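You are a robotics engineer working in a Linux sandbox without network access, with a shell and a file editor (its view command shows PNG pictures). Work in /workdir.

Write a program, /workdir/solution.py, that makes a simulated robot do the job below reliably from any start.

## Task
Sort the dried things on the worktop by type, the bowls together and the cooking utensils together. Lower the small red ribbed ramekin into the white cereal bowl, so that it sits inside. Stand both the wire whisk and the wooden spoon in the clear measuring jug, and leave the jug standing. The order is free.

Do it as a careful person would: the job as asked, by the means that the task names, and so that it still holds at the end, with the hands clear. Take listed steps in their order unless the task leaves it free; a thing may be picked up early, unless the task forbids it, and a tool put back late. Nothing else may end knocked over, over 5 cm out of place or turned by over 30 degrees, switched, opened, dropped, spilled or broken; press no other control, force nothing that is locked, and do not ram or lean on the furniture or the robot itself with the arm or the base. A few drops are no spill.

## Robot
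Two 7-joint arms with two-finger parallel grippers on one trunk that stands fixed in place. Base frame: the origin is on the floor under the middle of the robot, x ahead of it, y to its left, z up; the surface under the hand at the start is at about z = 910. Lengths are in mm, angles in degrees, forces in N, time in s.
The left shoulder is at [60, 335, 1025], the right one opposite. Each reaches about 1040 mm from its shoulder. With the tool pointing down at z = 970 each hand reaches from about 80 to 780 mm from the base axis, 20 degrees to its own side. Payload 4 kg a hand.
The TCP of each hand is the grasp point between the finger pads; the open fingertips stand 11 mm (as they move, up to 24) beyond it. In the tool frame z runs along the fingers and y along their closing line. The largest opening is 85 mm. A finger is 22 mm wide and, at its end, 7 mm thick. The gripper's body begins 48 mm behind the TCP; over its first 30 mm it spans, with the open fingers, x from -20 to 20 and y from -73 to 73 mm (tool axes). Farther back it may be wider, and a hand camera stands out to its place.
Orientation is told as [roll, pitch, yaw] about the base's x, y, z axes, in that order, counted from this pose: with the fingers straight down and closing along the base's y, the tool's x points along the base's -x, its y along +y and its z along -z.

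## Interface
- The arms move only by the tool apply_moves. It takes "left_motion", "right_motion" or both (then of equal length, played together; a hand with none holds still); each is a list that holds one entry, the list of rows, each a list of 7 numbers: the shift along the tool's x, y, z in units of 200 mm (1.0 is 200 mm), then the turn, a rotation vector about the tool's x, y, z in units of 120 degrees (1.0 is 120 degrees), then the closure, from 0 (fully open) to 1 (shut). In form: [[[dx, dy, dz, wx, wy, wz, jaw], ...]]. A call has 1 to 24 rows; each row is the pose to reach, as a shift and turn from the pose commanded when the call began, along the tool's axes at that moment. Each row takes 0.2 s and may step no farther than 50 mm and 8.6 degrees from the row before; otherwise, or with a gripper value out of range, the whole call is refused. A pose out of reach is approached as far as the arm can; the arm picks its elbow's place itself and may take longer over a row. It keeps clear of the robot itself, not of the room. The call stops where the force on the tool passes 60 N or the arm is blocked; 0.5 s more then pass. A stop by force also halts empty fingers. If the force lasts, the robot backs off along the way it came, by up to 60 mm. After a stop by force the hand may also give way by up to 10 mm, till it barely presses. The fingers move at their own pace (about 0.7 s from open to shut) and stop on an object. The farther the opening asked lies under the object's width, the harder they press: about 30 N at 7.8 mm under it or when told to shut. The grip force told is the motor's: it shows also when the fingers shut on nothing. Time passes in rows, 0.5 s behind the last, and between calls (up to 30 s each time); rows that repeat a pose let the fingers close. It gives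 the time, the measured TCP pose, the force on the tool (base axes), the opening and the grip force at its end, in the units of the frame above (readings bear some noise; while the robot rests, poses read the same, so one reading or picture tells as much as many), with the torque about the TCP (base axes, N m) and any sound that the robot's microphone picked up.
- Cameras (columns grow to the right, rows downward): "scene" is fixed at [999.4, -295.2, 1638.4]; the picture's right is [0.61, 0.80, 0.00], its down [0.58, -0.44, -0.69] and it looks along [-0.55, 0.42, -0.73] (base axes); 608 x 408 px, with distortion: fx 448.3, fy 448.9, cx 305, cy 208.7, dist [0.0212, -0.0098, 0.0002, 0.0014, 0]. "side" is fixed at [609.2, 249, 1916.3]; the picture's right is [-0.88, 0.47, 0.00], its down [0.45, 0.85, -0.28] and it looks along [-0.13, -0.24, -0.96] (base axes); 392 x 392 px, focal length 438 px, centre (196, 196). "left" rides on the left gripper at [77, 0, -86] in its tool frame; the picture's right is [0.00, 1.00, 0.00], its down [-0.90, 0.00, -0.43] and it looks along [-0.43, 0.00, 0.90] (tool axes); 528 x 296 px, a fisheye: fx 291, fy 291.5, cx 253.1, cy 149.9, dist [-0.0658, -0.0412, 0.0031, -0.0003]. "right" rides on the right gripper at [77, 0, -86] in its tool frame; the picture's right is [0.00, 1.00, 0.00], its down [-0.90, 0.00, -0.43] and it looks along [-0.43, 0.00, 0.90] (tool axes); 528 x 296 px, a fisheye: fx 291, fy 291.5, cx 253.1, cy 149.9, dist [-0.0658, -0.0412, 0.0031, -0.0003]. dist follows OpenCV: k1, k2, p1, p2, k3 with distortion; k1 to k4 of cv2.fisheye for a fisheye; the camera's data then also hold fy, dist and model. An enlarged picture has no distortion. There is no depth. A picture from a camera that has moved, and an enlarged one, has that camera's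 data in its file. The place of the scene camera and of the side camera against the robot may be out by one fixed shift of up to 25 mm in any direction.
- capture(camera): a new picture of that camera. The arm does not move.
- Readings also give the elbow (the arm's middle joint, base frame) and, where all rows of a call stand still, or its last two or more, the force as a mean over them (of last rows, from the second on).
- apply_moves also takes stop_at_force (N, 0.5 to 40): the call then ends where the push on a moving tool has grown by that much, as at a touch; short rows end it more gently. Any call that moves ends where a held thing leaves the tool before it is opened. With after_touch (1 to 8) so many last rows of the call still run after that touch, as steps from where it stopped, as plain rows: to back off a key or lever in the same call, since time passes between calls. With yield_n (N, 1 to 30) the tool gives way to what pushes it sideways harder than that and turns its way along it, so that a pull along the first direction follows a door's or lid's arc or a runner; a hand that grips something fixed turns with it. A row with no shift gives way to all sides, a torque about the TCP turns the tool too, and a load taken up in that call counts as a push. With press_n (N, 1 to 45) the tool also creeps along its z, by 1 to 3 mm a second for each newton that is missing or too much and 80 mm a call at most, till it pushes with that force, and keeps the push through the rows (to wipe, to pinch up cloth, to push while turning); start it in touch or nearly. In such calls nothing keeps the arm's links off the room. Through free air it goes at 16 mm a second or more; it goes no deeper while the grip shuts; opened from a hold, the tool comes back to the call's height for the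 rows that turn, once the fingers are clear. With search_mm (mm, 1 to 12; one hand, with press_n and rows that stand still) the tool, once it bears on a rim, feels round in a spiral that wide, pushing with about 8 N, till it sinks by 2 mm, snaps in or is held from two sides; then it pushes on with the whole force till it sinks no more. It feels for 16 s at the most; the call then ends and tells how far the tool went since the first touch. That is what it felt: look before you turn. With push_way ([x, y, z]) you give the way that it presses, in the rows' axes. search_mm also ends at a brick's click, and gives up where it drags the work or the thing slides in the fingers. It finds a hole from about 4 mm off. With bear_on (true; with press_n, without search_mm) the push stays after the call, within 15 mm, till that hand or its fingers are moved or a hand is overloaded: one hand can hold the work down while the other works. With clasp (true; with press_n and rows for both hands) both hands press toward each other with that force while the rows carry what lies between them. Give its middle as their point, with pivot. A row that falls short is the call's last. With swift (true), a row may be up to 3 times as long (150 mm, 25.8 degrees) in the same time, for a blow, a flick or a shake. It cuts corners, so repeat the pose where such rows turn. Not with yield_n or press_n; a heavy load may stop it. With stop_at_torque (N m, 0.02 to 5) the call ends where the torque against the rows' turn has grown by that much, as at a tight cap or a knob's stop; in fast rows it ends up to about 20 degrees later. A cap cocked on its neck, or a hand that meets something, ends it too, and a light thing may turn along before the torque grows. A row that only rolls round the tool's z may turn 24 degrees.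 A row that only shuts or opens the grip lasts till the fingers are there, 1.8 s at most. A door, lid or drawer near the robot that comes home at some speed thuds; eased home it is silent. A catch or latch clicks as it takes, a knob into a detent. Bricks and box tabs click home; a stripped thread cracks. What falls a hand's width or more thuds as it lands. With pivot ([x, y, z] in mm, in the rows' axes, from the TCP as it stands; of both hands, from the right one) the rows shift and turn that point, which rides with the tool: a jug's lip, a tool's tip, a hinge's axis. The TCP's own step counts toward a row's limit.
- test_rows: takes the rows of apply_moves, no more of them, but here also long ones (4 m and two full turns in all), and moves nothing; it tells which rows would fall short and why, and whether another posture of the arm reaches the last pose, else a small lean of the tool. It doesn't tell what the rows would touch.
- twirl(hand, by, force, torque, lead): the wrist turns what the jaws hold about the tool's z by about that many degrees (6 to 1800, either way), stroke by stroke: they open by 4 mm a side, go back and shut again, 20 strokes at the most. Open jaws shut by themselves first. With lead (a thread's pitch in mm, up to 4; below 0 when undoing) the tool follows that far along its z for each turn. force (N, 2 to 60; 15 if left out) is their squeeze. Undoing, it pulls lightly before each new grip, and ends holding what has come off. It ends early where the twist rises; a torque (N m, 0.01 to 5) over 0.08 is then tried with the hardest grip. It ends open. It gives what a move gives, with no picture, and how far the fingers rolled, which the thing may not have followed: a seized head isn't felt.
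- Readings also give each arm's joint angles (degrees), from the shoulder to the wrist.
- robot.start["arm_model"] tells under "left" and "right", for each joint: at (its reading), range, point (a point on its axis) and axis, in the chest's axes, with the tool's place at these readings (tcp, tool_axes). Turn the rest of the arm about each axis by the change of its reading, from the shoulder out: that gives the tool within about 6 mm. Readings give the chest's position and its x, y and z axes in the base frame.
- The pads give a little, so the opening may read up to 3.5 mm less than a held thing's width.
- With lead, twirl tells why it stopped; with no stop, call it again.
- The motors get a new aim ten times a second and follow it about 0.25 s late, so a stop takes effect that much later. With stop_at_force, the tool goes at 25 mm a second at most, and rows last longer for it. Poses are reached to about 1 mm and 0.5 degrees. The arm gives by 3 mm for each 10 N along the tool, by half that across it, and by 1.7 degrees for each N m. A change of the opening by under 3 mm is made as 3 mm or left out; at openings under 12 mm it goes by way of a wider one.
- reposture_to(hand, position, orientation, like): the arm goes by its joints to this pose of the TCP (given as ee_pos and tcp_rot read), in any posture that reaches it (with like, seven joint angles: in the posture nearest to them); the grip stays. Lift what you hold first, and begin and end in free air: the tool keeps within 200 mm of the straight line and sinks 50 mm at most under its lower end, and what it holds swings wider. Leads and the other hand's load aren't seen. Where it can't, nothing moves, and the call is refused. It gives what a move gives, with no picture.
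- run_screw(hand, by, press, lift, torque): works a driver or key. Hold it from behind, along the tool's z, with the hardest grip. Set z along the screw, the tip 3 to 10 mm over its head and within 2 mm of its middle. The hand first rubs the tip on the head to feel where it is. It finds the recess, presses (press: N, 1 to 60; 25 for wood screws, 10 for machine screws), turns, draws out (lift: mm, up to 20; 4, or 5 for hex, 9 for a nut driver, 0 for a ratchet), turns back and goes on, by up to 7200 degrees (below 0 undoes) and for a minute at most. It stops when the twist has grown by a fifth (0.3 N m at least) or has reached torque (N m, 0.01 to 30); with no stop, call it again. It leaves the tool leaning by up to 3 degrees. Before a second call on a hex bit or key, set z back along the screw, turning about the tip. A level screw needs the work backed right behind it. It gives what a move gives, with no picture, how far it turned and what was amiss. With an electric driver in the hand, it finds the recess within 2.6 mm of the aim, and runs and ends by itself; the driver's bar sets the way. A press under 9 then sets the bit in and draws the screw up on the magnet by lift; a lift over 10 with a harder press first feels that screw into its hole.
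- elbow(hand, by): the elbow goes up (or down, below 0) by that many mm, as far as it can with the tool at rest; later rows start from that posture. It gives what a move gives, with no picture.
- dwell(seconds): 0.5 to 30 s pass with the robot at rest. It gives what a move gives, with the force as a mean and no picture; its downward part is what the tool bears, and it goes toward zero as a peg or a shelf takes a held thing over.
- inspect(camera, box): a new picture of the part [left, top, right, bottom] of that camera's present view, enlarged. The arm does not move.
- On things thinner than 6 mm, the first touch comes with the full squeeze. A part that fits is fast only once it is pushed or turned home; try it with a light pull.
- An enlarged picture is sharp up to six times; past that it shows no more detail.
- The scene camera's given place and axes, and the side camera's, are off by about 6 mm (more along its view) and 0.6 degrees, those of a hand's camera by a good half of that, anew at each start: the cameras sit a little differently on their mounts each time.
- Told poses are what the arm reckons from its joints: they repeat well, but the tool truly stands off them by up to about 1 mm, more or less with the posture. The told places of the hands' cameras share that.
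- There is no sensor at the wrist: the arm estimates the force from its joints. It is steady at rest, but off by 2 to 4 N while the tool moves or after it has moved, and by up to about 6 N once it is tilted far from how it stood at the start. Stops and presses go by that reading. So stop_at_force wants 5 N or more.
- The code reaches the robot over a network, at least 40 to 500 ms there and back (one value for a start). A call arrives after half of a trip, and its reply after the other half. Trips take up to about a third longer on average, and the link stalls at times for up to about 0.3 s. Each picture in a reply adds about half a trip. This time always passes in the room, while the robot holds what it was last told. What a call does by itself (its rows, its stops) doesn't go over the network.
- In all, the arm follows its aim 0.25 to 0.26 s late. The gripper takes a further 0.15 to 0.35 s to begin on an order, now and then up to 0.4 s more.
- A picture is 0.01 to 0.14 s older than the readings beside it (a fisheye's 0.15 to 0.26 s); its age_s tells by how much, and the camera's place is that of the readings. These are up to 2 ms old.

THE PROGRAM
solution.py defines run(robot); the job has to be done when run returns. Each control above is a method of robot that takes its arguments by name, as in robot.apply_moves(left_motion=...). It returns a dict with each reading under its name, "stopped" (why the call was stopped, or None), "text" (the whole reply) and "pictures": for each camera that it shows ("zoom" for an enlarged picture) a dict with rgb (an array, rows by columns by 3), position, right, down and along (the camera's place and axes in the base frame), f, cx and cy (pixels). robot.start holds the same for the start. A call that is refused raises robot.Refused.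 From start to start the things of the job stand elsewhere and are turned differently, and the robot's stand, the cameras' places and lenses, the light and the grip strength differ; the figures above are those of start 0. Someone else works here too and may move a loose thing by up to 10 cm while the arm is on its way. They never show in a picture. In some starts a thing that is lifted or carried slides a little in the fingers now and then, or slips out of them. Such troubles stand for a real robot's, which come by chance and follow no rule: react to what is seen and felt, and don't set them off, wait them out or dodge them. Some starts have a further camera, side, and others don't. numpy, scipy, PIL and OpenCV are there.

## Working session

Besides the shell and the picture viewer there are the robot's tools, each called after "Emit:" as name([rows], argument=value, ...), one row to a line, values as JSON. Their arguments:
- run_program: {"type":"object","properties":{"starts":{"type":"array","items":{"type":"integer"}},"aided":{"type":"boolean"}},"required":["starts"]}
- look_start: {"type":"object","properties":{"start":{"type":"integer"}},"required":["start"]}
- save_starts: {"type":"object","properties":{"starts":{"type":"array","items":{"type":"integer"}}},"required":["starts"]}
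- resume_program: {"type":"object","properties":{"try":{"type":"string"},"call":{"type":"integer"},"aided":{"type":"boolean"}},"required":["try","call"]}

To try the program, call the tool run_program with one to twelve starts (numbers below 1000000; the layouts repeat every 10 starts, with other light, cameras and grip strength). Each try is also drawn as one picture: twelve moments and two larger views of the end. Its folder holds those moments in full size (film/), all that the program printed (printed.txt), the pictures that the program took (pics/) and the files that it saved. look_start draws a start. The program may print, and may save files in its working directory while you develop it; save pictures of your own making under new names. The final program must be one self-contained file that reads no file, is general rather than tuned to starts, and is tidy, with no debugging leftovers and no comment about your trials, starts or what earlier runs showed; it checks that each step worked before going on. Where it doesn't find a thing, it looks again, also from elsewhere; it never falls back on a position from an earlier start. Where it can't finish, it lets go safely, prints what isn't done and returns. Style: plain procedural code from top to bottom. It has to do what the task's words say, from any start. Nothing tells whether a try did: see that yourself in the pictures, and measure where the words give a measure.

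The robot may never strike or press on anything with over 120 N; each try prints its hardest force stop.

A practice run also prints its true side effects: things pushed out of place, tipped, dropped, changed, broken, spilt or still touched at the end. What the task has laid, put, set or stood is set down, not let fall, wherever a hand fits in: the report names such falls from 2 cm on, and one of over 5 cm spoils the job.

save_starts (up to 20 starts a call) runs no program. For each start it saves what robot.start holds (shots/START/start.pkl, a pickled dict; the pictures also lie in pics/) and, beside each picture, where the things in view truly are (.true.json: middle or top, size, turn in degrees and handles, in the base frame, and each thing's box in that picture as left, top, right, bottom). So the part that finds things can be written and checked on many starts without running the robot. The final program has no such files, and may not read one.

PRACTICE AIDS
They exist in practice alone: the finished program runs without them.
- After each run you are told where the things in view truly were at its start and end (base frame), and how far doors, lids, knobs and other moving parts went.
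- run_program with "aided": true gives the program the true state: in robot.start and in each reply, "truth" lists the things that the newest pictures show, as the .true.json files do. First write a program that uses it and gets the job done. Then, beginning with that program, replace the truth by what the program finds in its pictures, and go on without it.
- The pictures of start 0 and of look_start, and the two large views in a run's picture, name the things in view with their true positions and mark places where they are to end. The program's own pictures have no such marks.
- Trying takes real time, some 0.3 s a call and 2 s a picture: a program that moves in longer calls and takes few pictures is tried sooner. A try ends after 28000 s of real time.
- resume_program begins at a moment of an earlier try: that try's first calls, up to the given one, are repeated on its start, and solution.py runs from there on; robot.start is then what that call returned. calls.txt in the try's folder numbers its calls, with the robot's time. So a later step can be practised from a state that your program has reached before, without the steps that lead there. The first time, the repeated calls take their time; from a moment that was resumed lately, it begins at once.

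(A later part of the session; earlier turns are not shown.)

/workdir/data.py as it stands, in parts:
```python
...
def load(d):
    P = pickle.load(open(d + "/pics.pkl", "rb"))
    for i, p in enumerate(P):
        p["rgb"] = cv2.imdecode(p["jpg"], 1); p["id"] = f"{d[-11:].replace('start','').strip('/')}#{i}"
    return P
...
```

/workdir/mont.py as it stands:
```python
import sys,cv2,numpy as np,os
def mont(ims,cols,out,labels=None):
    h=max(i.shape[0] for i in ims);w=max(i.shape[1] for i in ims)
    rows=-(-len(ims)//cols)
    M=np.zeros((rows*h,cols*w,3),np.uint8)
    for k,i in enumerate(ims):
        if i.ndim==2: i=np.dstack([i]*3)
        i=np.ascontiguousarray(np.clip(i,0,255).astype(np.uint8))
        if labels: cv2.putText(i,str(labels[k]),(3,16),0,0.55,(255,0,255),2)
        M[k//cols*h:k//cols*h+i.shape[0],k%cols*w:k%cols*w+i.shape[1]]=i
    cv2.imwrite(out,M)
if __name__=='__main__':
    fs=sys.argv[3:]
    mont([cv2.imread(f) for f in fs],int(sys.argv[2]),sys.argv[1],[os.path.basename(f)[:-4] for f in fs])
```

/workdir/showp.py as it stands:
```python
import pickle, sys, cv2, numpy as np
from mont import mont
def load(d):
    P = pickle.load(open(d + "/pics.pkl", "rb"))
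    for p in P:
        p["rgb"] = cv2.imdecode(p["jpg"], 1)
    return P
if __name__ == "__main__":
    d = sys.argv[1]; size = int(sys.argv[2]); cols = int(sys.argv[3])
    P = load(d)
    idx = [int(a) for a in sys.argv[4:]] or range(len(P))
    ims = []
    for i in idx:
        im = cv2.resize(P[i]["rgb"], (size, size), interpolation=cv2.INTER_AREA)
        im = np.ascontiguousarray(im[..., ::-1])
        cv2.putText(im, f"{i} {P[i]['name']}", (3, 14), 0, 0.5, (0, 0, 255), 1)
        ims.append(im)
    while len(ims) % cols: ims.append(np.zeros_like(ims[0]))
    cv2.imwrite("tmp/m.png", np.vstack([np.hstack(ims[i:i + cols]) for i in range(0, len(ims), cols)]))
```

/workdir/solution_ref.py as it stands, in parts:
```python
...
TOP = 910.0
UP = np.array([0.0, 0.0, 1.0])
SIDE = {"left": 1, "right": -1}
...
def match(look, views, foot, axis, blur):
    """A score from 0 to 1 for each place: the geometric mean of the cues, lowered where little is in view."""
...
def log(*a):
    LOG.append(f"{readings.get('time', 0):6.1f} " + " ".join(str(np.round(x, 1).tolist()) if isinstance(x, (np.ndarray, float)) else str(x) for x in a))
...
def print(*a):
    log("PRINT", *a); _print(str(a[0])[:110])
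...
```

```bash
cd /workdir && awk '$1>150 && $1<345' runs/008_start32/log.txt | cut -c1-165 | sed 's/\[0.0, 0.0, 1.0\] //'
```

```text
 153.8 apply right t=155.0 [597.9, -74.3, 1055.8] [25, 42, -2, 42, 1, 95, -16] op 85.1 0.0  
 155.0 FIT 17 look_again whisk 1 0.58/0.28 [396.0, -104.0, 940.0] [0.98, 0.16, -0.07] err [1.0, -4.0, -0.0] 1.5
 155.0 apply right t=156.8 [592.4, -71.0, 990.1] [25, 42, -2, 56, 1, 83, -17] op 45.2 0.1  
 156.8 FIT 18 look_again whisk 1 0.54/0.41 [400.0, -104.0, 940.0] [0.98, 0.17, -0.07] err [5.0, -4.0, -0.0] 2.0
 156.8 apply right t=158.2 [597.4, -70.1, 990.8] [25, 42, -2, 54, 1, 84, -16] op 45.2 0.0  
 158.2 apply right t=161.0 [596.5, -69.4, 935.1] [25, 44, -2, 61, 1, 75, -17] op 45.2 0.0  
 161.0 apply right t=162.4 [596.5, -69.5, 935.3] [25, 44, -2, 61, 1, 75, -17] op 19.9 24.5  
 162.4 apply right t=163.7 [595.9, -69.0, 1016.7] [25, 42, -2, 50, 1, 88, -17] op 0.0 19.4 stopped in row 5 (right hand): the held thing left the tool; the commanded
 163.7 PRINT Starting afresh: stopped in row 5 (right hand): the held thing left the tool; the commanded pose is now the measured one
 163.7 apply right t=164.5 [596.0, -69.1, 1016.9] [25, 42, -2, 50, 1, 88, -17] op 0.0 20.6  
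 164.5 apply right t=165.9 [596.0, -69.1, 1016.9] [25, 42, -2, 50, 1, 88, -17] op 40.1 0.1  
 165.9 apply right t=167.2 [595.8, -68.7, 1109.2] [26, 45, -1, 28, 1, 107, -16] op 40.1 0.1  
 167.2 apply right t=168.6 [595.7, -68.9, 1109.6] [26, 45, -1, 28, 1, 108, -16] op 85.1 0.1  
 168.6 repos left t=171.4 [354.1, 126.4, 1282.6] [36, -13, -2, 82, 4, 81, -19] op 85.1 0.1  
 171.4 repos right t=174.7 [353.9, -127.3, 1281.9] [35, -13, -2, 82, 4, 80, -18] op 85.1 0.0  
 174.7 repos left t=177.2 [600.4, 131.4, 1279.9] [22, 8, 0, 70, 2, 59, -9] op 85.1 0.0  
 177.2 repos right t=179.2 [600.7, -131.6, 1279.1] [21, 8, 0, 71, 3, 59, -10] op 85.1 0.0  
 179.2 FIT 22 survey bowl 4 0.56/0.35 [851.0, 153.0, 910.0] err [-11.0, -5.0, 0.0] 0.0
 179.2 FIT 22 survey jug 4 0.54/0.36 [809.0, -126.0, 910.0] err [2.0, 0.0, 0.0] 0.0
 179.2 FIT 22 survey whisk 4 0.61/0.41 [405.0, -105.0, 940.0] [0.98, 0.19, -0.07] err [7.0, -4.0, -0.0] 1.2
 179.2 repos left t=189.2 [339.3, 390.2, 1269.9] [-10, -20, 2, 86, 0, 87, 1] op 85.1 0.1  
 189.2 repos right t=192.3 [599.9, -66.5, 1094.7] [26, 45, 0, 30, 0, 105, -15] op 85.1 0.0  
 192.3 apply right t=193.3 [601.3, -66.3, 1056.7] [26, 44, 0, 40, 0, 97, -15] op 85.1 0.1  
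 193.3 FIT 23 look_again whisk 1 0.58/0.35 [398.0, -103.0, 940.0] [0.98, 0.19, -0.07] err [-0.0, -2.0, -0.0] 1.2
 193.3 apply right t=195.5 [593.2, -64.2, 990.3] [26, 42, 0, 54, 1, 84, -15] op 45.2 0.0  
 195.5 FIT 24 look_again whisk 1 0.53/0.40 [402.0, -107.0, 940.0] [0.97, 0.21, -0.07] err [4.0, -6.0, -0.0] 2.2
 195.5 apply right t=197.0 [596.6, -64.4, 990.4] [26, 43, -1, 53, 0, 84, -14] op 45.2 0.1  
 197.0 apply right t=199.8 [598.1, -64.6, 934.4] [26, 45, -1, 60, 1, 75, -14] op 45.2 0.1  
 199.8 apply right t=201.6 [597.8, -64.4, 935.8] [26, 45, -1, 60, 1, 76, -14] op 19.9 24.7  
 201.6 apply right t=204.0 [597.5, -65.1, 1095.1] [26, 45, 0, 30, 0, 105, -14] op 19.9 24.3  
 204.0 repos right t=205.6 [506.4, -158.5, 1190.1] [20, 25, -2, 47, 1, 108, 0] op 19.9 25.3  
 205.6 repos right t=213.5 [664.2, -166.6, 1299.8] [13, 7, -1, 115, 2, -35, -1] op 19.9 24.6  
 213.5 repos left t=221.4 [582.3, 113.3, 1274.5] [-49, 13, -54, 114, 68, -47, -58] op 85.1 0.1  
 221.4 FIT 25 held_place upright whisk 1 0.53/0.33 [681.0, -162.0, 1109.0] [-0.03, -0.01, 1.0] err [2.0, 1.0, 12.0] 0.4
 221.4 FIT 26 look_again jug 1 0.62/0.41 [805.0, -125.0, 910.0] err [-2.0, 1.0, 0.0] 0.0
 221.4 apply right t=224.4 [784.2, -131.0, 1271.2] [14, 23, -1, 96, 2, -31, -1] op 19.9 25.0  
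 224.4 FIT 27 held_place upright whisk 1 0.47/0.28 [798.0, -127.0, 1083.0] [-0.03, -0.01, 1.0] err [4.0, 4.0, 15.0] 1.8
 224.4 FIT 28 look_again jug 1 0.61/0.40 [805.0, -125.0, 910.0] err [-2.0, 1.0, 0.0] 0.0
 224.4 apply right t=227.5 [784.1, -131.6, 1142.6] [14, 34, -1, 105, 0, -51, 0] op 19.9 24.7  
 227.5 apply right t=229.7 [783.8, -131.3, 1118.3] [15, 37, 0, 106, 1, -56, -1] op 19.9 24.5 stopped in row 5 (right hand): the force on the tool changed by as much 
 229.7 apply right t=231.8 [787.3, -130.9, 1229.3] [15, 26, 0, 98, 2, -35, -1] op 19.9 25.1  
 231.8 apply right t=232.8 [787.2, -130.3, 1267.0] [15, 23, 0, 94, 2, -28, -1] op 19.9 24.2  
 232.8 FIT 29 held_place upright whisk 1 0.48/0.26 [782.0, -132.0, 1078.0] [0.08, 0.02, 1.0] err [-8.0, 0.0, 14.0] 2.4
 232.8 FIT 30 look_again jug 1 0.61/0.40 [805.0, -124.0, 910.0] err [-2.0, 2.0, 0.0] 0.0
 232.8 apply right t=236.0 [781.8, -130.9, 1143.7] [15, 37, 0, 106, 1, -60, -1] op 19.9 24.7  
 236.0 apply right t=238.0 [782.3, -131.5, 1120.6] [15, 40, 0, 107, 1, -63, -1] op 19.9 24.5 stopped in row 4 (right hand): the force on the tool changed by as much 
 238.0 apply right t=240.1 [785.7, -129.0, 1228.9] [15, 28, -1, 100, 1, -43, 0] op 19.9 24.5  
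 240.1 apply right t=241.0 [785.3, -130.8, 1269.3] [14, 25, -1, 97, 1, -37, -1] op 19.9 25.5  
 241.0 FIT 31 held_place upright whisk 1 0.47/0.17 [803.0, -126.0, 1077.0] [-0.04, -0.01, 1.0] err [1.0, 1.0, 14.0] 0.7
 241.0 FIT 32 look_again jug 1 0.60/0.40 [805.0, -124.0, 910.0] err [-2.0, 2.0, 0.0] 0.0
 241.0 apply right t=244.2 [783.5, -130.4, 1145.5] [15, 35, 0, 105, 0, -54, 0] op 19.9 24.4  
 244.2 apply right t=246.3 [783.6, -130.8, 1121.1] [14, 38, -1, 106, 1, -59, 0] op 19.9 24.8 stopped in row 4 (right hand): the force on the tool changed by as much 
 246.3 apply right t=248.3 [787.3, -129.8, 1233.1] [14, 26, -1, 98, 0, -37, 0] op 19.9 24.9  
 248.3 apply right t=249.3 [786.9, -129.3, 1271.3] [14, 24, -2, 95, 2, -31, -1] op 19.9 24.6  
 249.3 FIT 33 held_place upright whisk 1 0.49/0.17 [790.0, -128.0, 1075.0] [0.04, 0.01, 1.0] err [-3.0, -2.0, 15.0] 1.8
 249.3 FIT 34 look_again jug 1 0.61/0.41 [805.0, -124.0, 910.0] err [-2.0, 2.0, 0.0] 0.0
 249.3 apply right t=252.4 [781.6, -132.0, 1150.2] [14, 36, -1, 106, 1, -58, 0] op 19.9 24.4  
 252.4 apply right t=254.6 [781.7, -131.2, 1125.7] [14, 39, -1, 107, 1, -62, 0] op 19.9 24.3 stopped in row 5 (right hand): the force on the tool changed by as much 
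 254.6 apply right t=256.6 [786.3, -131.1, 1235.5] [14, 27, -2, 99, 1, -41, 0] op 19.9 24.9  
 256.6 apply right t=257.6 [784.3, -129.4, 1277.6] [14, 24, -2, 96, 0, -34, 0] op 19.9 25.4  
 257.6 FIT 35 held_place upright whisk 1 0.49/0.31 [801.0, -125.0, 1081.0] [-0.04, -0.01, 1.0] err [5.0, -1.0, 14.0] 2.1
 257.6 FIT 36 look_again jug 1 0.61/0.40 [805.0, -124.0, 910.0] err [-2.0, 2.0, 0.0] 0.0
 257.6 apply right t=260.7 [785.3, -130.9, 1150.0] [14, 34, -2, 105, 1, -52, 0] op 19.9 24.4  
 260.7 apply right t=262.8 [784.8, -130.9, 1126.2] [14, 37, -2, 106, 1, -56, 0] op 19.9 24.9 stopped in row 4 (right hand): the force on the tool changed by as much 
 262.8 apply right t=265.5 [789.2, -129.6, 1236.3] [14, 26, -2, 97, 0, -35, 1] op 19.9 24.8  
 265.5 apply right t=266.5 [786.7, -128.8, 1277.1] [14, 23, -2, 94, 0, -29, 1] op 19.9 24.3  
 266.5 PRINT Starting afresh: the whisk would not go down into the jug
 266.5 apply right t=267.3 [786.7, -128.8, 1277.0] [14, 23, -2, 94, 0, -29, 1] op 19.9 24.1  
 267.3 apply right t=268.8 [787.4, -128.9, 1300.3] [14, 22, -2, 91, 0, -25, 1] op 19.9 24.9  
 268.8 apply right t=270.6 [664.4, -168.2, 1299.1] [10, 7, -4, 115, 3, -36, -2] op 19.9 24.5  
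 270.6 repos right t=278.5 [506.5, -158.1, 1189.9] [20, 25, -3, 48, 1, 107, 0] op 19.9 24.4  
 278.5 repos right t=280.2 [597.6, -63.8, 1095.5] [26, 45, 0, 30, 0, 105, -14] op 19.9 25.1  
 280.2 apply right t=287.2 [597.9, -65.0, 936.0] [26, 45, -1, 60, 1, 76, -14] op 19.9 24.5  
 287.2 apply right t=288.6 [598.1, -65.0, 935.7] [26, 45, -1, 60, 1, 76, -14] op 40.1 0.1  
 288.6 apply right t=290.6 [597.6, -66.2, 1110.9] [26, 46, 0, 26, 0, 109, -14] op 40.1 0.1  
 290.6 apply right t=291.9 [597.4, -66.3, 1110.2] [26, 46, 0, 26, 1, 109, -14] op 85.1 0.1  
 291.9 repos left t=299.1 [354.1, 127.1, 1282.6] [35, -13, -2, 82, 3, 80, -18] op 85.1 0.1  
 299.1 repos right t=302.5 [354.2, -127.5, 1282.8] [36, -13, -1, 82, 3, 81, -18] op 85.1 0.1  
 302.5 repos left t=304.9 [601.0, 131.4, 1279.6] [22, 8, 1, 70, 2, 59, -10] op 85.1 0.1  
 304.9 repos right t=306.9 [601.1, -131.6, 1280.1] [21, 8, 0, 70, 2, 59, -9] op 85.1 0.0  
 306.9 FIT 40 survey bowl 4 0.56/0.36 [851.0, 153.0, 910.0] err [-11.0, -5.0, 0.0] 0.0
 306.9 FIT 40 survey jug 4 0.54/0.36 [808.0, -126.0, 910.0] err [1.0, 0.0, 0.0] 0.0
 306.9 FIT 40 survey whisk 4 0.62/0.41 [397.0, -114.0, 940.0] [0.97, 0.22, -0.07] err [4.0, -3.0, -0.0] 0.7
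 306.9 repos left t=316.4 [339.9, 389.4, 1269.9] [-11, -20, 1, 86, 0, 87, 1] op 85.1 0.0  
 316.4 repos right t=319.4 [590.7, -69.2, 1095.7] [26, 43, 0, 34, 0, 103, -14] op 85.1 0.0  
 319.4 apply right t=320.3 [591.5, -69.5, 1055.5] [26, 42, 0, 44, 0, 95, -13] op 85.1 0.1  
 320.3 FIT 41 look_again whisk 1 0.58/0.28 [397.0, -112.0, 940.0] [0.97, 0.23, -0.07] err [4.0, -1.0, -0.0] 1.2
 320.3 apply right t=322.2 [591.2, -65.6, 990.6] [26, 42, -1, 55, 0, 83, -13] op 45.2 0.1  
 322.2 FIT 42 look_again whisk 1 0.54/0.30 [396.0, -107.0, 940.0] [0.97, 0.21, -0.07] err [4.0, 3.0, -0.0] 0.3
 322.2 apply right t=323.6 [591.2, -65.7, 990.4] [26, 42, 0, 55, 0, 83, -14] op 45.2 0.1  
 323.6 apply right t=326.4 [591.6, -65.0, 935.6] [26, 44, 0, 62, 0, 75, -14] op 45.2 0.0  
 326.4 apply right t=327.7 [591.5, -65.2, 935.5] [26, 44, 0, 62, 0, 75, -14] op 19.9 24.9  
 327.7 apply right t=329.2 [590.9, -64.5, 1011.8] [26, 42, 0, 52, 0, 87, -15] op 0.0 20.6 stopped in row 5 (right hand): the held thing left the tool; the commanded 
 329.2 PRINT Starting afresh: stopped in row 5 (right hand): the held thing left the tool; the commanded pose is now the measured one
 329.2 apply right t=330.0 [590.8, -64.6, 1011.8] [26, 42, 0, 52, 0, 87, -15] op 0.0 19.9  
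 330.0 apply right t=331.4 [590.8, -64.6, 1011.8] [26, 42, 0, 52, 0, 87, -15] op 40.1 0.1  
 331.4 apply right t=332.7 [591.0, -64.6, 1110.6] [26, 44, 0, 29, 0, 107, -14] op 40.1 0.0  
 332.7 apply right t=334.3 [591.0, -64.7, 1110.4] [26, 44, 0, 28, 0, 107, -14] op 85.1 0.2  
 334.3 repos left t=337.1 [354.4, 126.9, 1282.7] [35, -13, -2, 82, 3, 81, -18] op 85.1 0.1  
 337.1 repos right t=340.4 [354.0, -126.7, 1282.7] [35, -13, -2, 82, 4, 81, -19] op 85.1 0.1  
 340.4 repos left t=342.6 [600.7, 131.2, 1279.8] [22, 8, 1, 70, 2, 59, -9] op 85.1 0.1  
 342.6 repos right t=344.5 [600.8, -131.3, 1280.0] [22, 8, 1, 71, 2, 58, -9] op 85.1 0.0  
 344.5 FIT 46 survey bowl 4 0.56/0.39 [851.0, 153.0, 910.0] err [-11.0, -5.0, 0.0] 0.0
 344.5 FIT 46 survey jug 4 0.54/0.36 [808.0, -127.0, 910.0] err [1.0, -1.0, 0.0] 0.0
 344.5 FIT 46 survey whisk 4 0.61/0.40 [396.0, -107.0, 940.0] [0.98, 0.21, -0.07] err [2.0, -5.0, -0.0] 1.0
 344.5 repos left t=354.3 [340.1, 390.1, 1270.2] [-10, -20, 2, 86, 0, 87, 1] op 85.1 0.0  
```

```bash
cd /workdir && grep -E "whisk|PRINT" runs/008_start33/log.txt | cut -c1-165; grep -E "ramekin" runs/008_start27/log.txt | cut -c1-165; grep -E "whisk|PRINT" runs/008_start29/log.txt | cut -c1-165
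```

```text
  20.6 FIT 3 survey whisk 4 0.51/0.49 [584.0, -88.0, 940.0] [-0.98, 0.21, -0.07] err [-3.0, 5.0, -0.0] 1.0
  34.7 FIT 5 survey whisk 6 0.53/0.49 [585.0, -91.0, 940.0] [-0.97, 0.22, -0.07] err [-2.0, 1.0, -0.0] 0.3
  54.7 FIT 7 survey whisk 8 0.56/0.53 [812.0, -543.0, 940.0] [0.16, 0.99, -0.07] err [225.0, -451.0, -0.0] 85.7
 188.5 PRINT Starting afresh: no way to take the whisk
 205.7 FIT 24 survey whisk 4 0.52/0.41 [504.0, -221.0, 940.0] [-0.82, 0.56, -0.07] err [-2.0, 8.0, -0.0] 0.5
 223.6 FIT 25 look_again whisk 1 0.57/0.34 [507.0, -226.0, 940.0] [-0.84, 0.54, -0.07] err [1.0, 3.0, -0.0] 2.0
 223.6 FIT 26 look_again whisk 1 0.53/0.31 [505.0, -228.0, 940.0] [-0.83, 0.55, -0.07] err [-1.0, 2.0, -0.0] 1.5
 226.6 FIT 27 look_again whisk 1 0.46/0.29 [506.0, -229.0, 940.0] [-0.83, 0.55, -0.07] err [0.0, 1.0, -0.0] 1.5
 259.3 FIT 28 held_place upright whisk 1 0.53/0.37 [615.0, -151.0, 1101.0] [0.03, 0.01, 1.0] err [-12.0, 1.0, 1.0] 2.9
 262.7 FIT 30 held_place upright whisk 1 0.50/0.28 [749.0, -110.0, 1080.0] [-0.0, -0.0, 1.0] err [-7.0, -1.0, 1.0] 1.6
 297.4 FIT 33 check_jug upright whisk 2 0.55/0.33 [770.0, -151.0, 915.0] [-0.16, 0.5, 0.85] err [19.0, -1.0, 1.0] 3.7
  23.4 FIT 3 survey ramekin 4 0.60/0.27 [556.0, 112.0, 910.0] [0.0, 0.0, 1.0] err [-3.0, -2.0, 0.0] 0.0
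  40.0 FIT 4 look_again ramekin 1 0.78/0.23 [556.0, 113.0, 910.0] [0.0, 0.0, 1.0] err [-3.0, -1.0, 0.0] 0.0
  41.6 FIT 5 look_again ramekin 1 0.65/0.23 [536.0, 107.0, 910.0] [0.0, 0.0, 1.0] err [34.0, 12.0, 0.0] 0.0
  41.6 FIT 6 look_again ramekin 1 0.39/0.18 [496.0, 93.0, 910.0] [0.0, 0.0, 1.0] err [-2.0, -1.0, 0.0] 0.0
  41.6 FIT 7 look_again ramekin 1 0.42/0.19 [498.0, 93.0, 910.0] [0.0, 0.0, 1.0] err [-0.0, -1.0, 0.0] 0.0
  45.6 FIT 8 look_again ramekin 1 0.76/0.22 [495.0, 93.0, 910.0] [0.0, 0.0, 1.0] err [-3.0, -1.0, 0.0] 0.0
  47.8 FIT 9 look_again ramekin 1 0.67/0.23 [495.0, 92.0, 910.0] [0.0, 0.0, 1.0] err [-3.0, -2.0, 0.0] 0.0
  63.6 FIT 10 held_place upright ramekin 1 0.68/0.33 [771.0, 86.0, 996.0] [0.01, -0.02, 1.0] err [-4.0, 0.0, -2.0] 1.1
  73.9 FIT 12 look_again ramekin 1 0.75/0.20 [784.0, 80.0, 925.0] [0.0, 0.0, 1.0] err [-4.0, -4.0, -1.0] 0.0
  23.0 FIT 3 survey whisk 4 0.60/0.45 [338.0, -113.0, 940.0] [1.0, -0.05, -0.07] err [2.0, -1.0, -0.0] 0.0
  88.1 PRINT Starting afresh: stopped in row 12 (right hand): the held thing left the tool; the commanded pose is now the measured one
 107.8 FIT 14 survey whisk 4 0.59/0.39 [339.0, -113.0, 940.0] [1.0, -0.05, -0.07] err [3.0, -1.0, -0.0] 0.0
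 205.0 FIT 24 look_again whisk 1 0.60/0.30 [339.0, -115.0, 940.0] [1.0, -0.04, -0.07] err [3.0, -3.0, -0.0] 0.5
 206.9 FIT 25 look_again whisk 1 0.38/0.29 [275.0, -83.0, 940.0] [1.0, -0.06, -0.07] err [10.0, -8.0, -0.0] 0.5
 206.9 FIT 26 look_again whisk 1 0.34/0.27 [266.0, -70.0, 940.0] [0.99, -0.1, -0.07] err [1.0, 4.0, -0.0] 2.0
 206.9 FIT 27 look_again whisk 1 0.34/0.27 [266.0, -72.0, 940.0] [0.99, -0.1, -0.07] err [0.0, 3.0, -0.0] 1.5
 211.5 FIT 28 look_again whisk 1 0.56/0.34 [268.0, -76.0, 940.0] [0.99, -0.07, -0.07] err [3.0, -1.0, -0.0] 0.0
 213.3 FIT 29 look_again whisk 1 0.52/0.39 [267.0, -76.0, 940.0] [0.99, -0.07, -0.07] err [2.0, -1.0, -0.0] 0.0
 241.5 FIT 30 held_place upright whisk 1 0.55/0.34 [668.0, -115.0, 1099.0] [-0.04, -0.01, 1.0] err [-4.0, -1.0, 2.0] 0.9
 244.6 FIT 33 held_place upright whisk 1 0.48/0.26 [783.0, -63.0, 1081.0] [-0.01, -0.01, 1.0] err [3.0, -1.0, 5.0] 1.7
 275.6 FIT 36 check_jug upright whisk 2 0.54/0.43 [809.0, -109.0, 915.0] [-0.26, 0.45, 0.85] err [22.0, -5.0, 4.0] 4.7
```

```bash
cd /workdir && for s in 23 24 25 26 27 28 29 30 31 32 33 34; do echo == $s; grep -E "check_jug upright spoon" runs/008_start$s/log.txt | cut -c1-120 | sed 's/FIT.*spoon 2//' ; done; grep -A14 "held_place upright spoon" runs/008_start34/log.txt | tail -17 | cut -c1-170;  grep -A9 "held_place upright whisk" runs/008_start34/log.txt | tail -12 | cut -c1-170
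```

```text
== 23
 229.5  0.60/0.32 [775.0, -112.0, 915.0] [0.25, 0.1, 0.96] err [5.0, -3.0, 0.0] 1.3
 310.4  0.58/0.45 [756.0, -119.0, 915.0] [0.33, 0.13, 0.93] err [-8.0, -9.0, -0.0] 2.3
== 24
 142.8  0.60/0.35 [757.0, -122.0, 915.0] [0.58, 0.12, 0.81] err [-3.0, 2.0, -1.0] 0.5
 229.3  0.58/0.35 [783.0, -151.0, 915.0] [0.49, 0.24, 0.84] err [-4.0, -2.0, -3.0] 1.3
== 25
 274.0  0.67/0.37 [710.0, -88.0, 915.0] [0.52, 0.28, 0.81] err [1.0, 7.0, -1.0] 1.3
 366.7  0.59/0.34 [718.0, -61.0, 915.0] [0.51, 0.18, 0.84] err [1.0, 11.0, -3.0] 2.1
== 26
 161.2  0.62/0.25 [905.0, -24.0, 915.0] [0.22, 0.07, 0.97] err [7.0, -0.0, 1.0] 0.7
 257.8  0.57/0.27 [898.0, -27.0, 915.0] [0.25, 0.08, 0.97] err [-0.0, 0.0, 0.0] 0.8
== 27
 154.1  0.72/0.30 [804.0, -176.0, 915.0] [0.28, 0.07, 0.96] err [1.0, -3.0, 1.0] 2.1
 234.0  0.66/0.32 [802.0, -176.0, 915.0] [0.28, 0.07, 0.96] err [-1.0, -1.0, 1.0] 1.2
== 28
 178.8  0.63/0.39 [772.0, -85.0, 915.0] [0.22, 0.08, 0.97] err [2.0, -1.0, 1.0] 1.2
 256.6  0.59/0.30 [764.0, -88.0, 915.0] [0.25, 0.08, 0.97] err [-4.0, 1.0, 0.0] 0.6
== 29
 195.6  0.64/0.31 [811.0, -51.0, 915.0] [0.22, 0.06, 0.97] err [9.0, 3.0, 1.0] 1.7
 275.6  0.59/0.29 [805.0, -55.0, 915.0] [0.25, 0.08, 0.96] err [3.0, -1.0, 1.0] 0.6
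== 30
 164.1  0.69/0.31 [757.0, -34.0, 915.0] [0.18, 0.08, 0.98] err [6.0, 5.0, -0.0] 2.3
 256.4  0.63/0.35 [756.0, -35.0, 915.0] [0.19, 0.09, 0.98] err [6.0, 4.0, -0.0] 1.8
== 31
 152.4  0.62/0.30 [783.0, -148.0, 915.0] [0.18, 0.04, 0.98] err [10.0, -0.0, 1.0] 2.6
 237.9  0.58/0.49 [774.0, -152.0, 915.0] [0.22, 0.06, 0.97] err [2.0, 1.0, 0.0] 0.7
== 32
 145.9  0.63/0.32 [826.0, -122.0, 915.0] [0.22, 0.08, 0.97] err [6.0, 1.0, 0.0] 1.4
 419.9  0.61/0.31 [820.0, -126.0, 915.0] [0.25, 0.1, 0.96] err [0.0, -3.0, 1.0] 2.1
== 33
 188.5  0.74/0.37 [772.0, -100.0, 915.0] [0.24, 0.08, 0.97] err [7.0, 0.0, 1.0] 2.6
 297.4  0.66/0.32 [768.0, -102.0, 915.0] [0.27, 0.09, 0.96] err [1.0, 2.0, 0.0] 0.9
== 34
 151.8  0.73/0.41 [754.0, -118.0, 915.0] [0.61, -0.01, 0.79] err [-3.0, -11.0, -1.0] 1.3
 237.8  0.63/0.41 [775.0, -98.0, 915.0] [0.55, -0.11, 0.83] err [-3.0, -7.0, -3.0] 0.3
 118.5 FIT 13 look_again jug 1 0.62/0.33 [808.0, -109.0, 910.0] [0.0, 0.0, 1.0] err [4.0, 1.0, 0.0] 0.0
 118.5 apply right t=121.6 [802.1, -111.3, 1253.8] [16, 25, 0, 90, 2, -22, -2] op 11.6 29.7  
 121.6 FIT 14 held_place upright spoon 1 0.71/0.53 [823.0, -104.0, 1081.0] [0.01, -0.0, 1.0] err [7.0, 2.0, 4.0] 0.5
 121.6 FIT 15 look_again jug 1 0.61/0.30 [809.0, -109.0, 910.0] [0.0, 0.0, 1.0] err [5.0, 1.0, 0.0] 0.0
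 121.6 apply right t=124.9 [819.4, -106.7, 1127.2] [16, 35, 1, 95, 2, -33, -1] op 11.6 30.1  
 124.9 apply right t=127.3 [819.2, -106.2, 1099.7] [16, 38, 0, 96, 1, -38, -1] op 11.6 29.9 stopped in row 5 (right hand): the force on the tool changed by as much as  
 127.3 apply right t=128.6 [831.3, -103.5, 1103.3] [16, 37, 0, 91, 2, -27, -2] op 11.6 29.7  
 128.6 apply right t=130.0 [831.1, -103.4, 1103.6] [16, 37, 0, 91, 2, -27, -2] op 48.5 0.1  
 130.0 apply right t=132.9 [726.8, -134.3, 1224.5] [15, 16, -1, 102, 2, -16, -2] op 48.5 0.0  
 132.9 apply right t=134.4 [726.5, -134.1, 1224.8] [15, 16, -1, 102, 2, -16, -2] op 85.2 0.2  
 134.4 repos left t=142.0 [339.8, 390.1, 1270.2] [-11, -20, 1, 86, 0, 87, 1] op 85.2 0.1  
 142.0 repos right t=144.7 [466.2, -209.5, 1270.5] [15, -24, -4, 138, -9, -22, 3] op 85.2 0.0  
 144.7 repos right t=151.8 [568.9, -364.8, 1270.4] [-85, 27, -63, 101, -73, 61, 102] op 85.2 0.0  
 151.8 FIT 17 check_jug jug 2 0.55/0.26 [800.0, -118.0, 910.0] [0.0, 0.0, 1.0] err [-4.0, -8.0, 0.0] 0.0
 151.8 FIT 17 check_jug upright spoon 2 0.73/0.41 [754.0, -118.0, 915.0] [0.61, -0.01, 0.79] err [-3.0, -11.0, -1.0] 1.3
 151.8 repos right t=159.0 [334.1, -136.6, 1136.2] [29, 3, -7, 87, 1, 90, 142] op 85.2 0.0  
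 159.0 apply right t=160.3 [332.3, -137.3, 1054.7] [28, 4, -8, 100, 0, 75, 142] op 85.2 0.1  
 202.3 FIT 26 look_again jug 1 0.58/0.29 [808.0, -109.0, 910.0] [0.0, 0.0, 1.0] err [4.0, 1.0, 0.0] 0.0
 202.3 apply right t=204.4 [784.6, -116.1, 1278.5] [16, 25, 0, 96, 1, -39, 0] op 20.1 29.9  
 204.4 FIT 27 held_place upright whisk 1 0.45/0.25 [801.0, -111.0, 1085.0] [-0.01, -0.0, 1.0] err [-4.0, 3.0, 3.0] 2.8
 204.4 FIT 28 look_again jug 1 0.59/0.29 [809.0, -109.0, 910.0] [0.0, 0.0, 1.0] err [5.0, 1.0, 0.0] 0.0
 204.4 apply right t=207.9 [782.1, -117.4, 1147.4] [16, 37, 0, 105, 1, -60, 0] op 20.1 30.0  
 207.9 apply right t=210.7 [782.2, -117.2, 1111.5] [16, 42, 0, 106, 1, -67, 0] op 20.1 29.1 stopped in row 5 (right hand): the force on the tool changed by as much as  
 210.7 apply right t=213.4 [766.6, -63.5, 1099.8] [26, 43, 7, 106, -2, -66, 21] op 20.1 30.2  
 213.4 apply right t=214.8 [766.6, -63.7, 1100.1] [26, 43, 7, 106, -1, -66, 21] op 47.6 0.1  
 214.8 apply right t=217.7 [661.5, -97.7, 1202.0] [27, 21, 6, 123, -2, -61, 23] op 47.6 0.1  
 217.7 apply right t=219.2 [661.7, -97.8, 1201.9] [27, 21, 6, 123, -2, -61, 23] op 85.2 0.0  
 219.2 repos left t=227.4 [340.4, 389.8, 1270.5] [-11, -20, 1, 86, 0, 87, 1] op 85.2 0.0  
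 227.4 repos right t=230.3 [466.3, -210.2, 1269.8] [16, -24, -3, 138, -9, -21, 3] op 85.2 0.1  
```

```bash
cd /workdir && python3 - <<'E'
import pickle,glob,numpy as np
np.set_printoptions(precision=2,suppress=True)
for d in sorted(glob.glob('runs/00[78]_*')):
    P=pickle.load(open(d+'/pics.pkl','rb'))
    for i,p in enumerate(P):
        for f in p['fits']:
            if f['look']=='whisk' and f['tag']=='survey' and i<8:
                t=f['true']; out=[]
                for s,(a,b) in f['found']:
                    key=(tuple(((a+150*b)[:2]/25).round()),round(np.degrees(np.arctan2(b[1],b[0]))/20))
                    if key not in [o[0] for o in out]: out.append((key,f"{s:.2f} {(a+150*b-t[0]-150*t[1])[:2].round().astype(int).tolist()} {np.degrees(np.arccos(np.clip(b@t[1],-1,1))):.0f}"))
                print(d[-2:],f['n'],' | '.join(o[1] for o in out[:4]))
E
```

```text
13 4 0.57 [-8, 1] 1 | 0.49 [-44, 89] 163 | 0.45 [-53, 88] 23 | 0.42 [-9, 2] 167
17 4 0.55 [-3, 2] 1 | 0.44 [135, 193] 4 | 0.42 [12, -10] 168 | 0.38 [135, 206] 2
23 4 0.51 [-2, -2] 1 | 0.45 [-45, 85] 164 | 0.42 [370, -284] 80 | 0.40 [7, -17] 171
24 4 0.56 [-2, 2] 0 | 0.44 [24, 190] 7 | 0.43 [370, -235] 86 | 0.41 [348, -235] 97
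25 4 0.57 [-3, 6] 1 | 0.42 [393, -212] 91 | 0.41 [17, 466] 171 | 0.41 [2, 15] 170
26 4 0.56 [0, 2] 0 | 0.56 [0, 2] 0 | 0.43 [-242, -32] 90 | 0.42 [-3, 2] 169
27 4 0.55 [-3, 1] 0 | 0.55 [-3, 1] 0 | 0.49 [141, 190] 1 | 0.43 [542, -161] 135
28 4 0.59 [-3, 1] 0 | 0.44 [4, 0] 168 | 0.42 [-51, 252] 129 | 0.40 [258, -216] 78
29 4 0.60 [2, -1] 0 | 0.45 [-60, 94] 170 | 0.40 [333, -265] 91 | 0.39 [-42, 92] 10
30 4 0.54 [6, 1] 1 | 0.42 [456, -334] 89 | 0.42 [431, -280] 95 | 0.42 [23, -262] 104
31 4 0.55 [3, 0] 1 | 0.45 [14, 114] 1 | 0.40 [398, -202] 92 | 0.39 [26, 118] 163
32 4 0.61 [6, -3] 1 | 0.49 [-135, 116] 19 | 0.40 [265, -310] 80 | 0.40 [-6, -6] 171
33 4 0.51 [-3, 2] 1 | 0.49 [-41, 91] 164 | 0.41 [349, -272] 87 | 0.41 [394, -268] 66
33 6 0.53 [-2, 1] 0 | 0.49 [-41, 92] 163 | 0.45 [349, -272] 86 | 0.45 [390, -269] 65
33 8 0.56 [394, -337] 86 | 0.53 [-2, 1] 0 | 0.49 [370, -272] 75 | 0.49 [-41, 92] 163
34 4 0.53 [0, -2] 0 | 0.41 [13, 4] 171 | 0.40 [420, -248] 87 | 0.39 [24, 196] 4
```

```bash
cd /workdir && cat > touch.py <<'E'
import sys,re,glob,ast,numpy as np
for f in sorted(g for pat in sys.argv[2:] for g in glob.glob(pat+'/log.txt')):
    L=open(f).read().split('\n'); tcp=None; off=None; name=sys.argv[1]; out=[]
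    for l in L:
        m=re.match(r'\s*\S+ (?:apply|repos) (right|left) t=\S+ (\[.*?\]) (\[.*?\]) op (\S+) (\S+)',l)
        if m and float(m[5])>10: 
            tcp=np.array(ast.literal_eval(m[2]))
            if 'the force on the tool' in l and off is not None:
                out.append(f"tip z {tcp[2]+off[2]-914:.0f} relerr {rel.round()[:2]} grip {m[5]}"); 
        m=re.match(r'\s*\S+ FIT (\d+) (\S+) (.+?) (\d) ([\d.]+)/([\d.]+) (\[.*?\]) (\[.*?\])(?: err (\[.*?\]) (\S+))?',l)
        if m and m[3]=='upright '+name and m[2] in('held_place','watch'):
            e=np.array(ast.literal_eval(m[9])); off=np.array(ast.literal_eval(m[7]))-e-tcp; rel=ej-e if 'ej' in dir() else e*0
        if m and m[3]=='jug': ej=np.array(ast.literal_eval(m[9])); rel=ej-e if 'e' in dir() else ej
        if m and m[3]=='upright '+name and m[2]=='check_jug' and off is not None: out.append(f"lean {m[8]}"); off=None
    print(f.split('start')[1][:2],out)
E
python3 touch.py spoon 'runs/00[78]_*'; python3 touch.py whisk 'runs/00[78]_*'; grep -h "force on the tool" runs/008_start34/calls.txt | head -3 | cut -c1-600; head -c 1200 runs/008_start34/calls.txt
```

```text
13 ['tip z 0 relerr [-6.  8.] grip 41.1', 'lean [0.25, 0.11, 0.96]']
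17 ['tip z 0 relerr [-2. -5.] grip 24.9', 'lean [0.24, 0.07, 0.97]']
23 ['tip z 0 relerr [-3. -6.] grip 32.6', 'lean [0.25, 0.1, 0.96]']
24 ['tip z 6 relerr [-5.  2.] grip 24.4', 'lean [0.58, 0.12, 0.81]']
25 ['tip z 2 relerr [-6.  1.] grip 39.8', 'lean [0.52, 0.28, 0.81]']
26 ['tip z 6 relerr [-6.  1.] grip 24.5', 'lean [0.22, 0.07, 0.97]']
27 ['tip z 0 relerr [-3. -1.] grip 39.5', 'lean [0.28, 0.07, 0.96]']
28 ['tip z 0 relerr [ 0. -4.] grip 31.6', 'lean [0.22, 0.08, 0.97]']
29 ['tip z 0 relerr [-8.  6.] grip 40.9', 'lean [0.22, 0.06, 0.97]']
30 ['tip z 0 relerr [-4. -1.] grip 29.6', 'lean [0.18, 0.08, 0.98]']
31 ['tip z -1 relerr [ 0. -4.] grip 25.0', 'lean [0.18, 0.04, 0.98]']
32 ['tip z 0 relerr [-4.  3.] grip 24.4', 'lean [0.22, 0.08, 0.97]']
33 ['tip z -0 relerr [-7.  1.] grip 36.6', 'lean [0.24, 0.08, 0.97]']
34 ['tip z 9 relerr [-2. -1.] grip 29.9', 'lean [0.61, -0.01, 0.79]']
13 ['tip z 2 relerr [ 6. -8.] grip 40.7', 'lean [-0.19, 0.51, 0.84]']
17 ['tip z 1 relerr [ 4. -8.] grip 24.2', 'lean [-0.3, 0.4, 0.87]']
23 ['tip z 0 relerr [ 5. -5.] grip 32.8', 'lean [-0.26, 0.46, 0.85]']
24 ['tip z 1 relerr [22. -7.] grip 23.7', 'lean [-0.11, 0.44, 0.89]']
25 ['tip z 1 relerr [7. 2.] grip 39.7', 'lean [-0.29, 0.34, 0.89]']
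26 ['tip z 4 relerr [-3.  1.] grip 24.8', 'tip z 1 relerr [-1.  2.] grip 24.3', 'lean [-0.35, 0.31, 0.88]']
27 ['tip z 0 relerr [ 3. -3.] grip 39.7', 'lean [-0.23, 0.46, 0.86]']
28 ['tip z 1 relerr [-6. -3.] grip 31.4', 'lean [-0.34, 0.39, 0.85]']
29 ['tip z 7 relerr [-9.  5.] grip 41.5', 'lean [-0.26, 0.45, 0.85]']
30 ['tip z 0 relerr [9. 1.] grip 29.6', 'lean [-0.26, 0.45, 0.85]']
31 ['tip z 1 relerr [ 1. -7.] grip 25.4', 'lean [-0.39, 0.36, 0.85]']
32 ['tip z 1 relerr [-6. -3.] grip 24.5', 'tip z 4 relerr [6. 2.] grip 24.5', 'tip z 1 relerr [-3.  1.] grip 24.8', 'tip z 0 relerr [1. 4.] grip 24.3', 'tip z 2 relerr [-7.  3.] grip 24.9', 'tip z 2 relerr [-2.  0.] grip 24.7', 'lean [-0.25, 0.47, 0.85]']
33 ['tip z 1 relerr [2. 0.] grip 36.8', 'lean [-0.16, 0.5, 0.85]']
34 ['tip z 1 relerr [ 9. -2.] grip 29.1', 'lean [-0.21, 0.48, 0.85]']
1 9.1 s reposture_to
2 18.0 s reposture_to
3 18.1 s inspect
4 18.5 s inspect
5 20.8 s reposture_to
6 23.6 s reposture_to
7 23.7 s inspect
8 24.1 s inspect
9 35.7 s reposture_to
10 37.9 s reposture_to
11 39.2 s apply_moves
12 39.4 s inspect
13 41.4 s apply_moves
14 41.5 s inspect
15 42.6 s apply_moves
16 45.5 s apply_moves
17 47.0 s apply_moves
18 50.9 s apply_moves
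19 56.7 s reposture_to
20 56.9 s inspect
21 57.5 s inspect
22 57.9 s inspect
23 59.3 s apply_moves
24 64.0 s apply_moves
25 65.2 s apply_moves
26 70.9 s apply_moves
27 72.9 s apply_moves
28 73.1 s inspect
29 78.3 s reposture_to
30 84.1 s reposture_to
31 85.3 s apply_moves
32 85.5 s inspect
33 87.2 s apply_moves
34 87.4 s inspect
35 88.8 s apply_moves
36 91.6 s apply_moves
37 93.1 s apply_moves
38 96.1 s apply_moves
39 103.0 s reposture_to
40 110.8 s reposture_to
41 118.5 s reposture_to
42 118.7 s inspect
43 119.3 s inspect
44 121.6 s apply_moves
45 121.8 s inspect
46 122.3 s inspect
47 124.9 s apply_moves
48 127.3 s apply_moves
49 128.6 s apply_moves
50 130.0 s apply_moves
51 132.9 s apply_moves
52 134.4 s apply_moves
53 142.0 s reposture_to
54 144.7 s reposture_to
55 144.8 s inspect
56 151.8 s reposture_to
57 151.9 s in
```

```bash
cd /workdir && python3 showp.py runs/008_start34 400 3 14 16 17 27 29 30; python3 - <<'E'
import pickle,glob
for d in sorted(glob.glob('/workdir/runs/006_*')):
    P=pickle.load(open(d+'/pics.pkl','rb')); T=P[-1]['truth']
    print(d[-2:],T['wooden spoon']['centre'],T['wooden spoon']['tilt'],T['measuring jug top']['top'],T['measuring jug top']['yaw'])
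E
```

```text
11 [810.0, -135.0, 1061.0] 81 [761.0, -146.0, 914.0] -47.0
13 [815.0, -92.0, 1061.0] 82 [767.0, -106.0, 914.0] 52.0
14 [865.0, -113.0, 1059.0] 79 [804.0, -110.0, 914.0] 178.0
15 [803.0, -48.0, 1058.0] 75 [754.0, -85.0, 914.0] -143.0
16 [933.0, -15.0, 1062.0] 82 [886.0, -33.0, 914.0] 93.0
17 [845.0, -166.0, 1060.0] 77 [795.0, -178.0, 914.0] -140.0
18 [806.0, -75.0, 1061.0] 81 [758.0, -92.0, 914.0] 43.0
19 [844.0, -47.0, 1061.0] 81 [796.0, -65.0, 914.0] -20.0
20 [789.0, -20.0, 1061.0] 80 [742.0, -42.0, 914.0] -88.0
21 [805.0, -135.0, 1062.0] 82 [756.0, -148.0, 914.0] -45.0
22 [861.0, -116.0, 1061.0] 81 [812.0, -125.0, 914.0] 50.0
t6 [934.0, -17.0, 1062.0] 82 [886.0, -33.0, 914.0] 93.0
```

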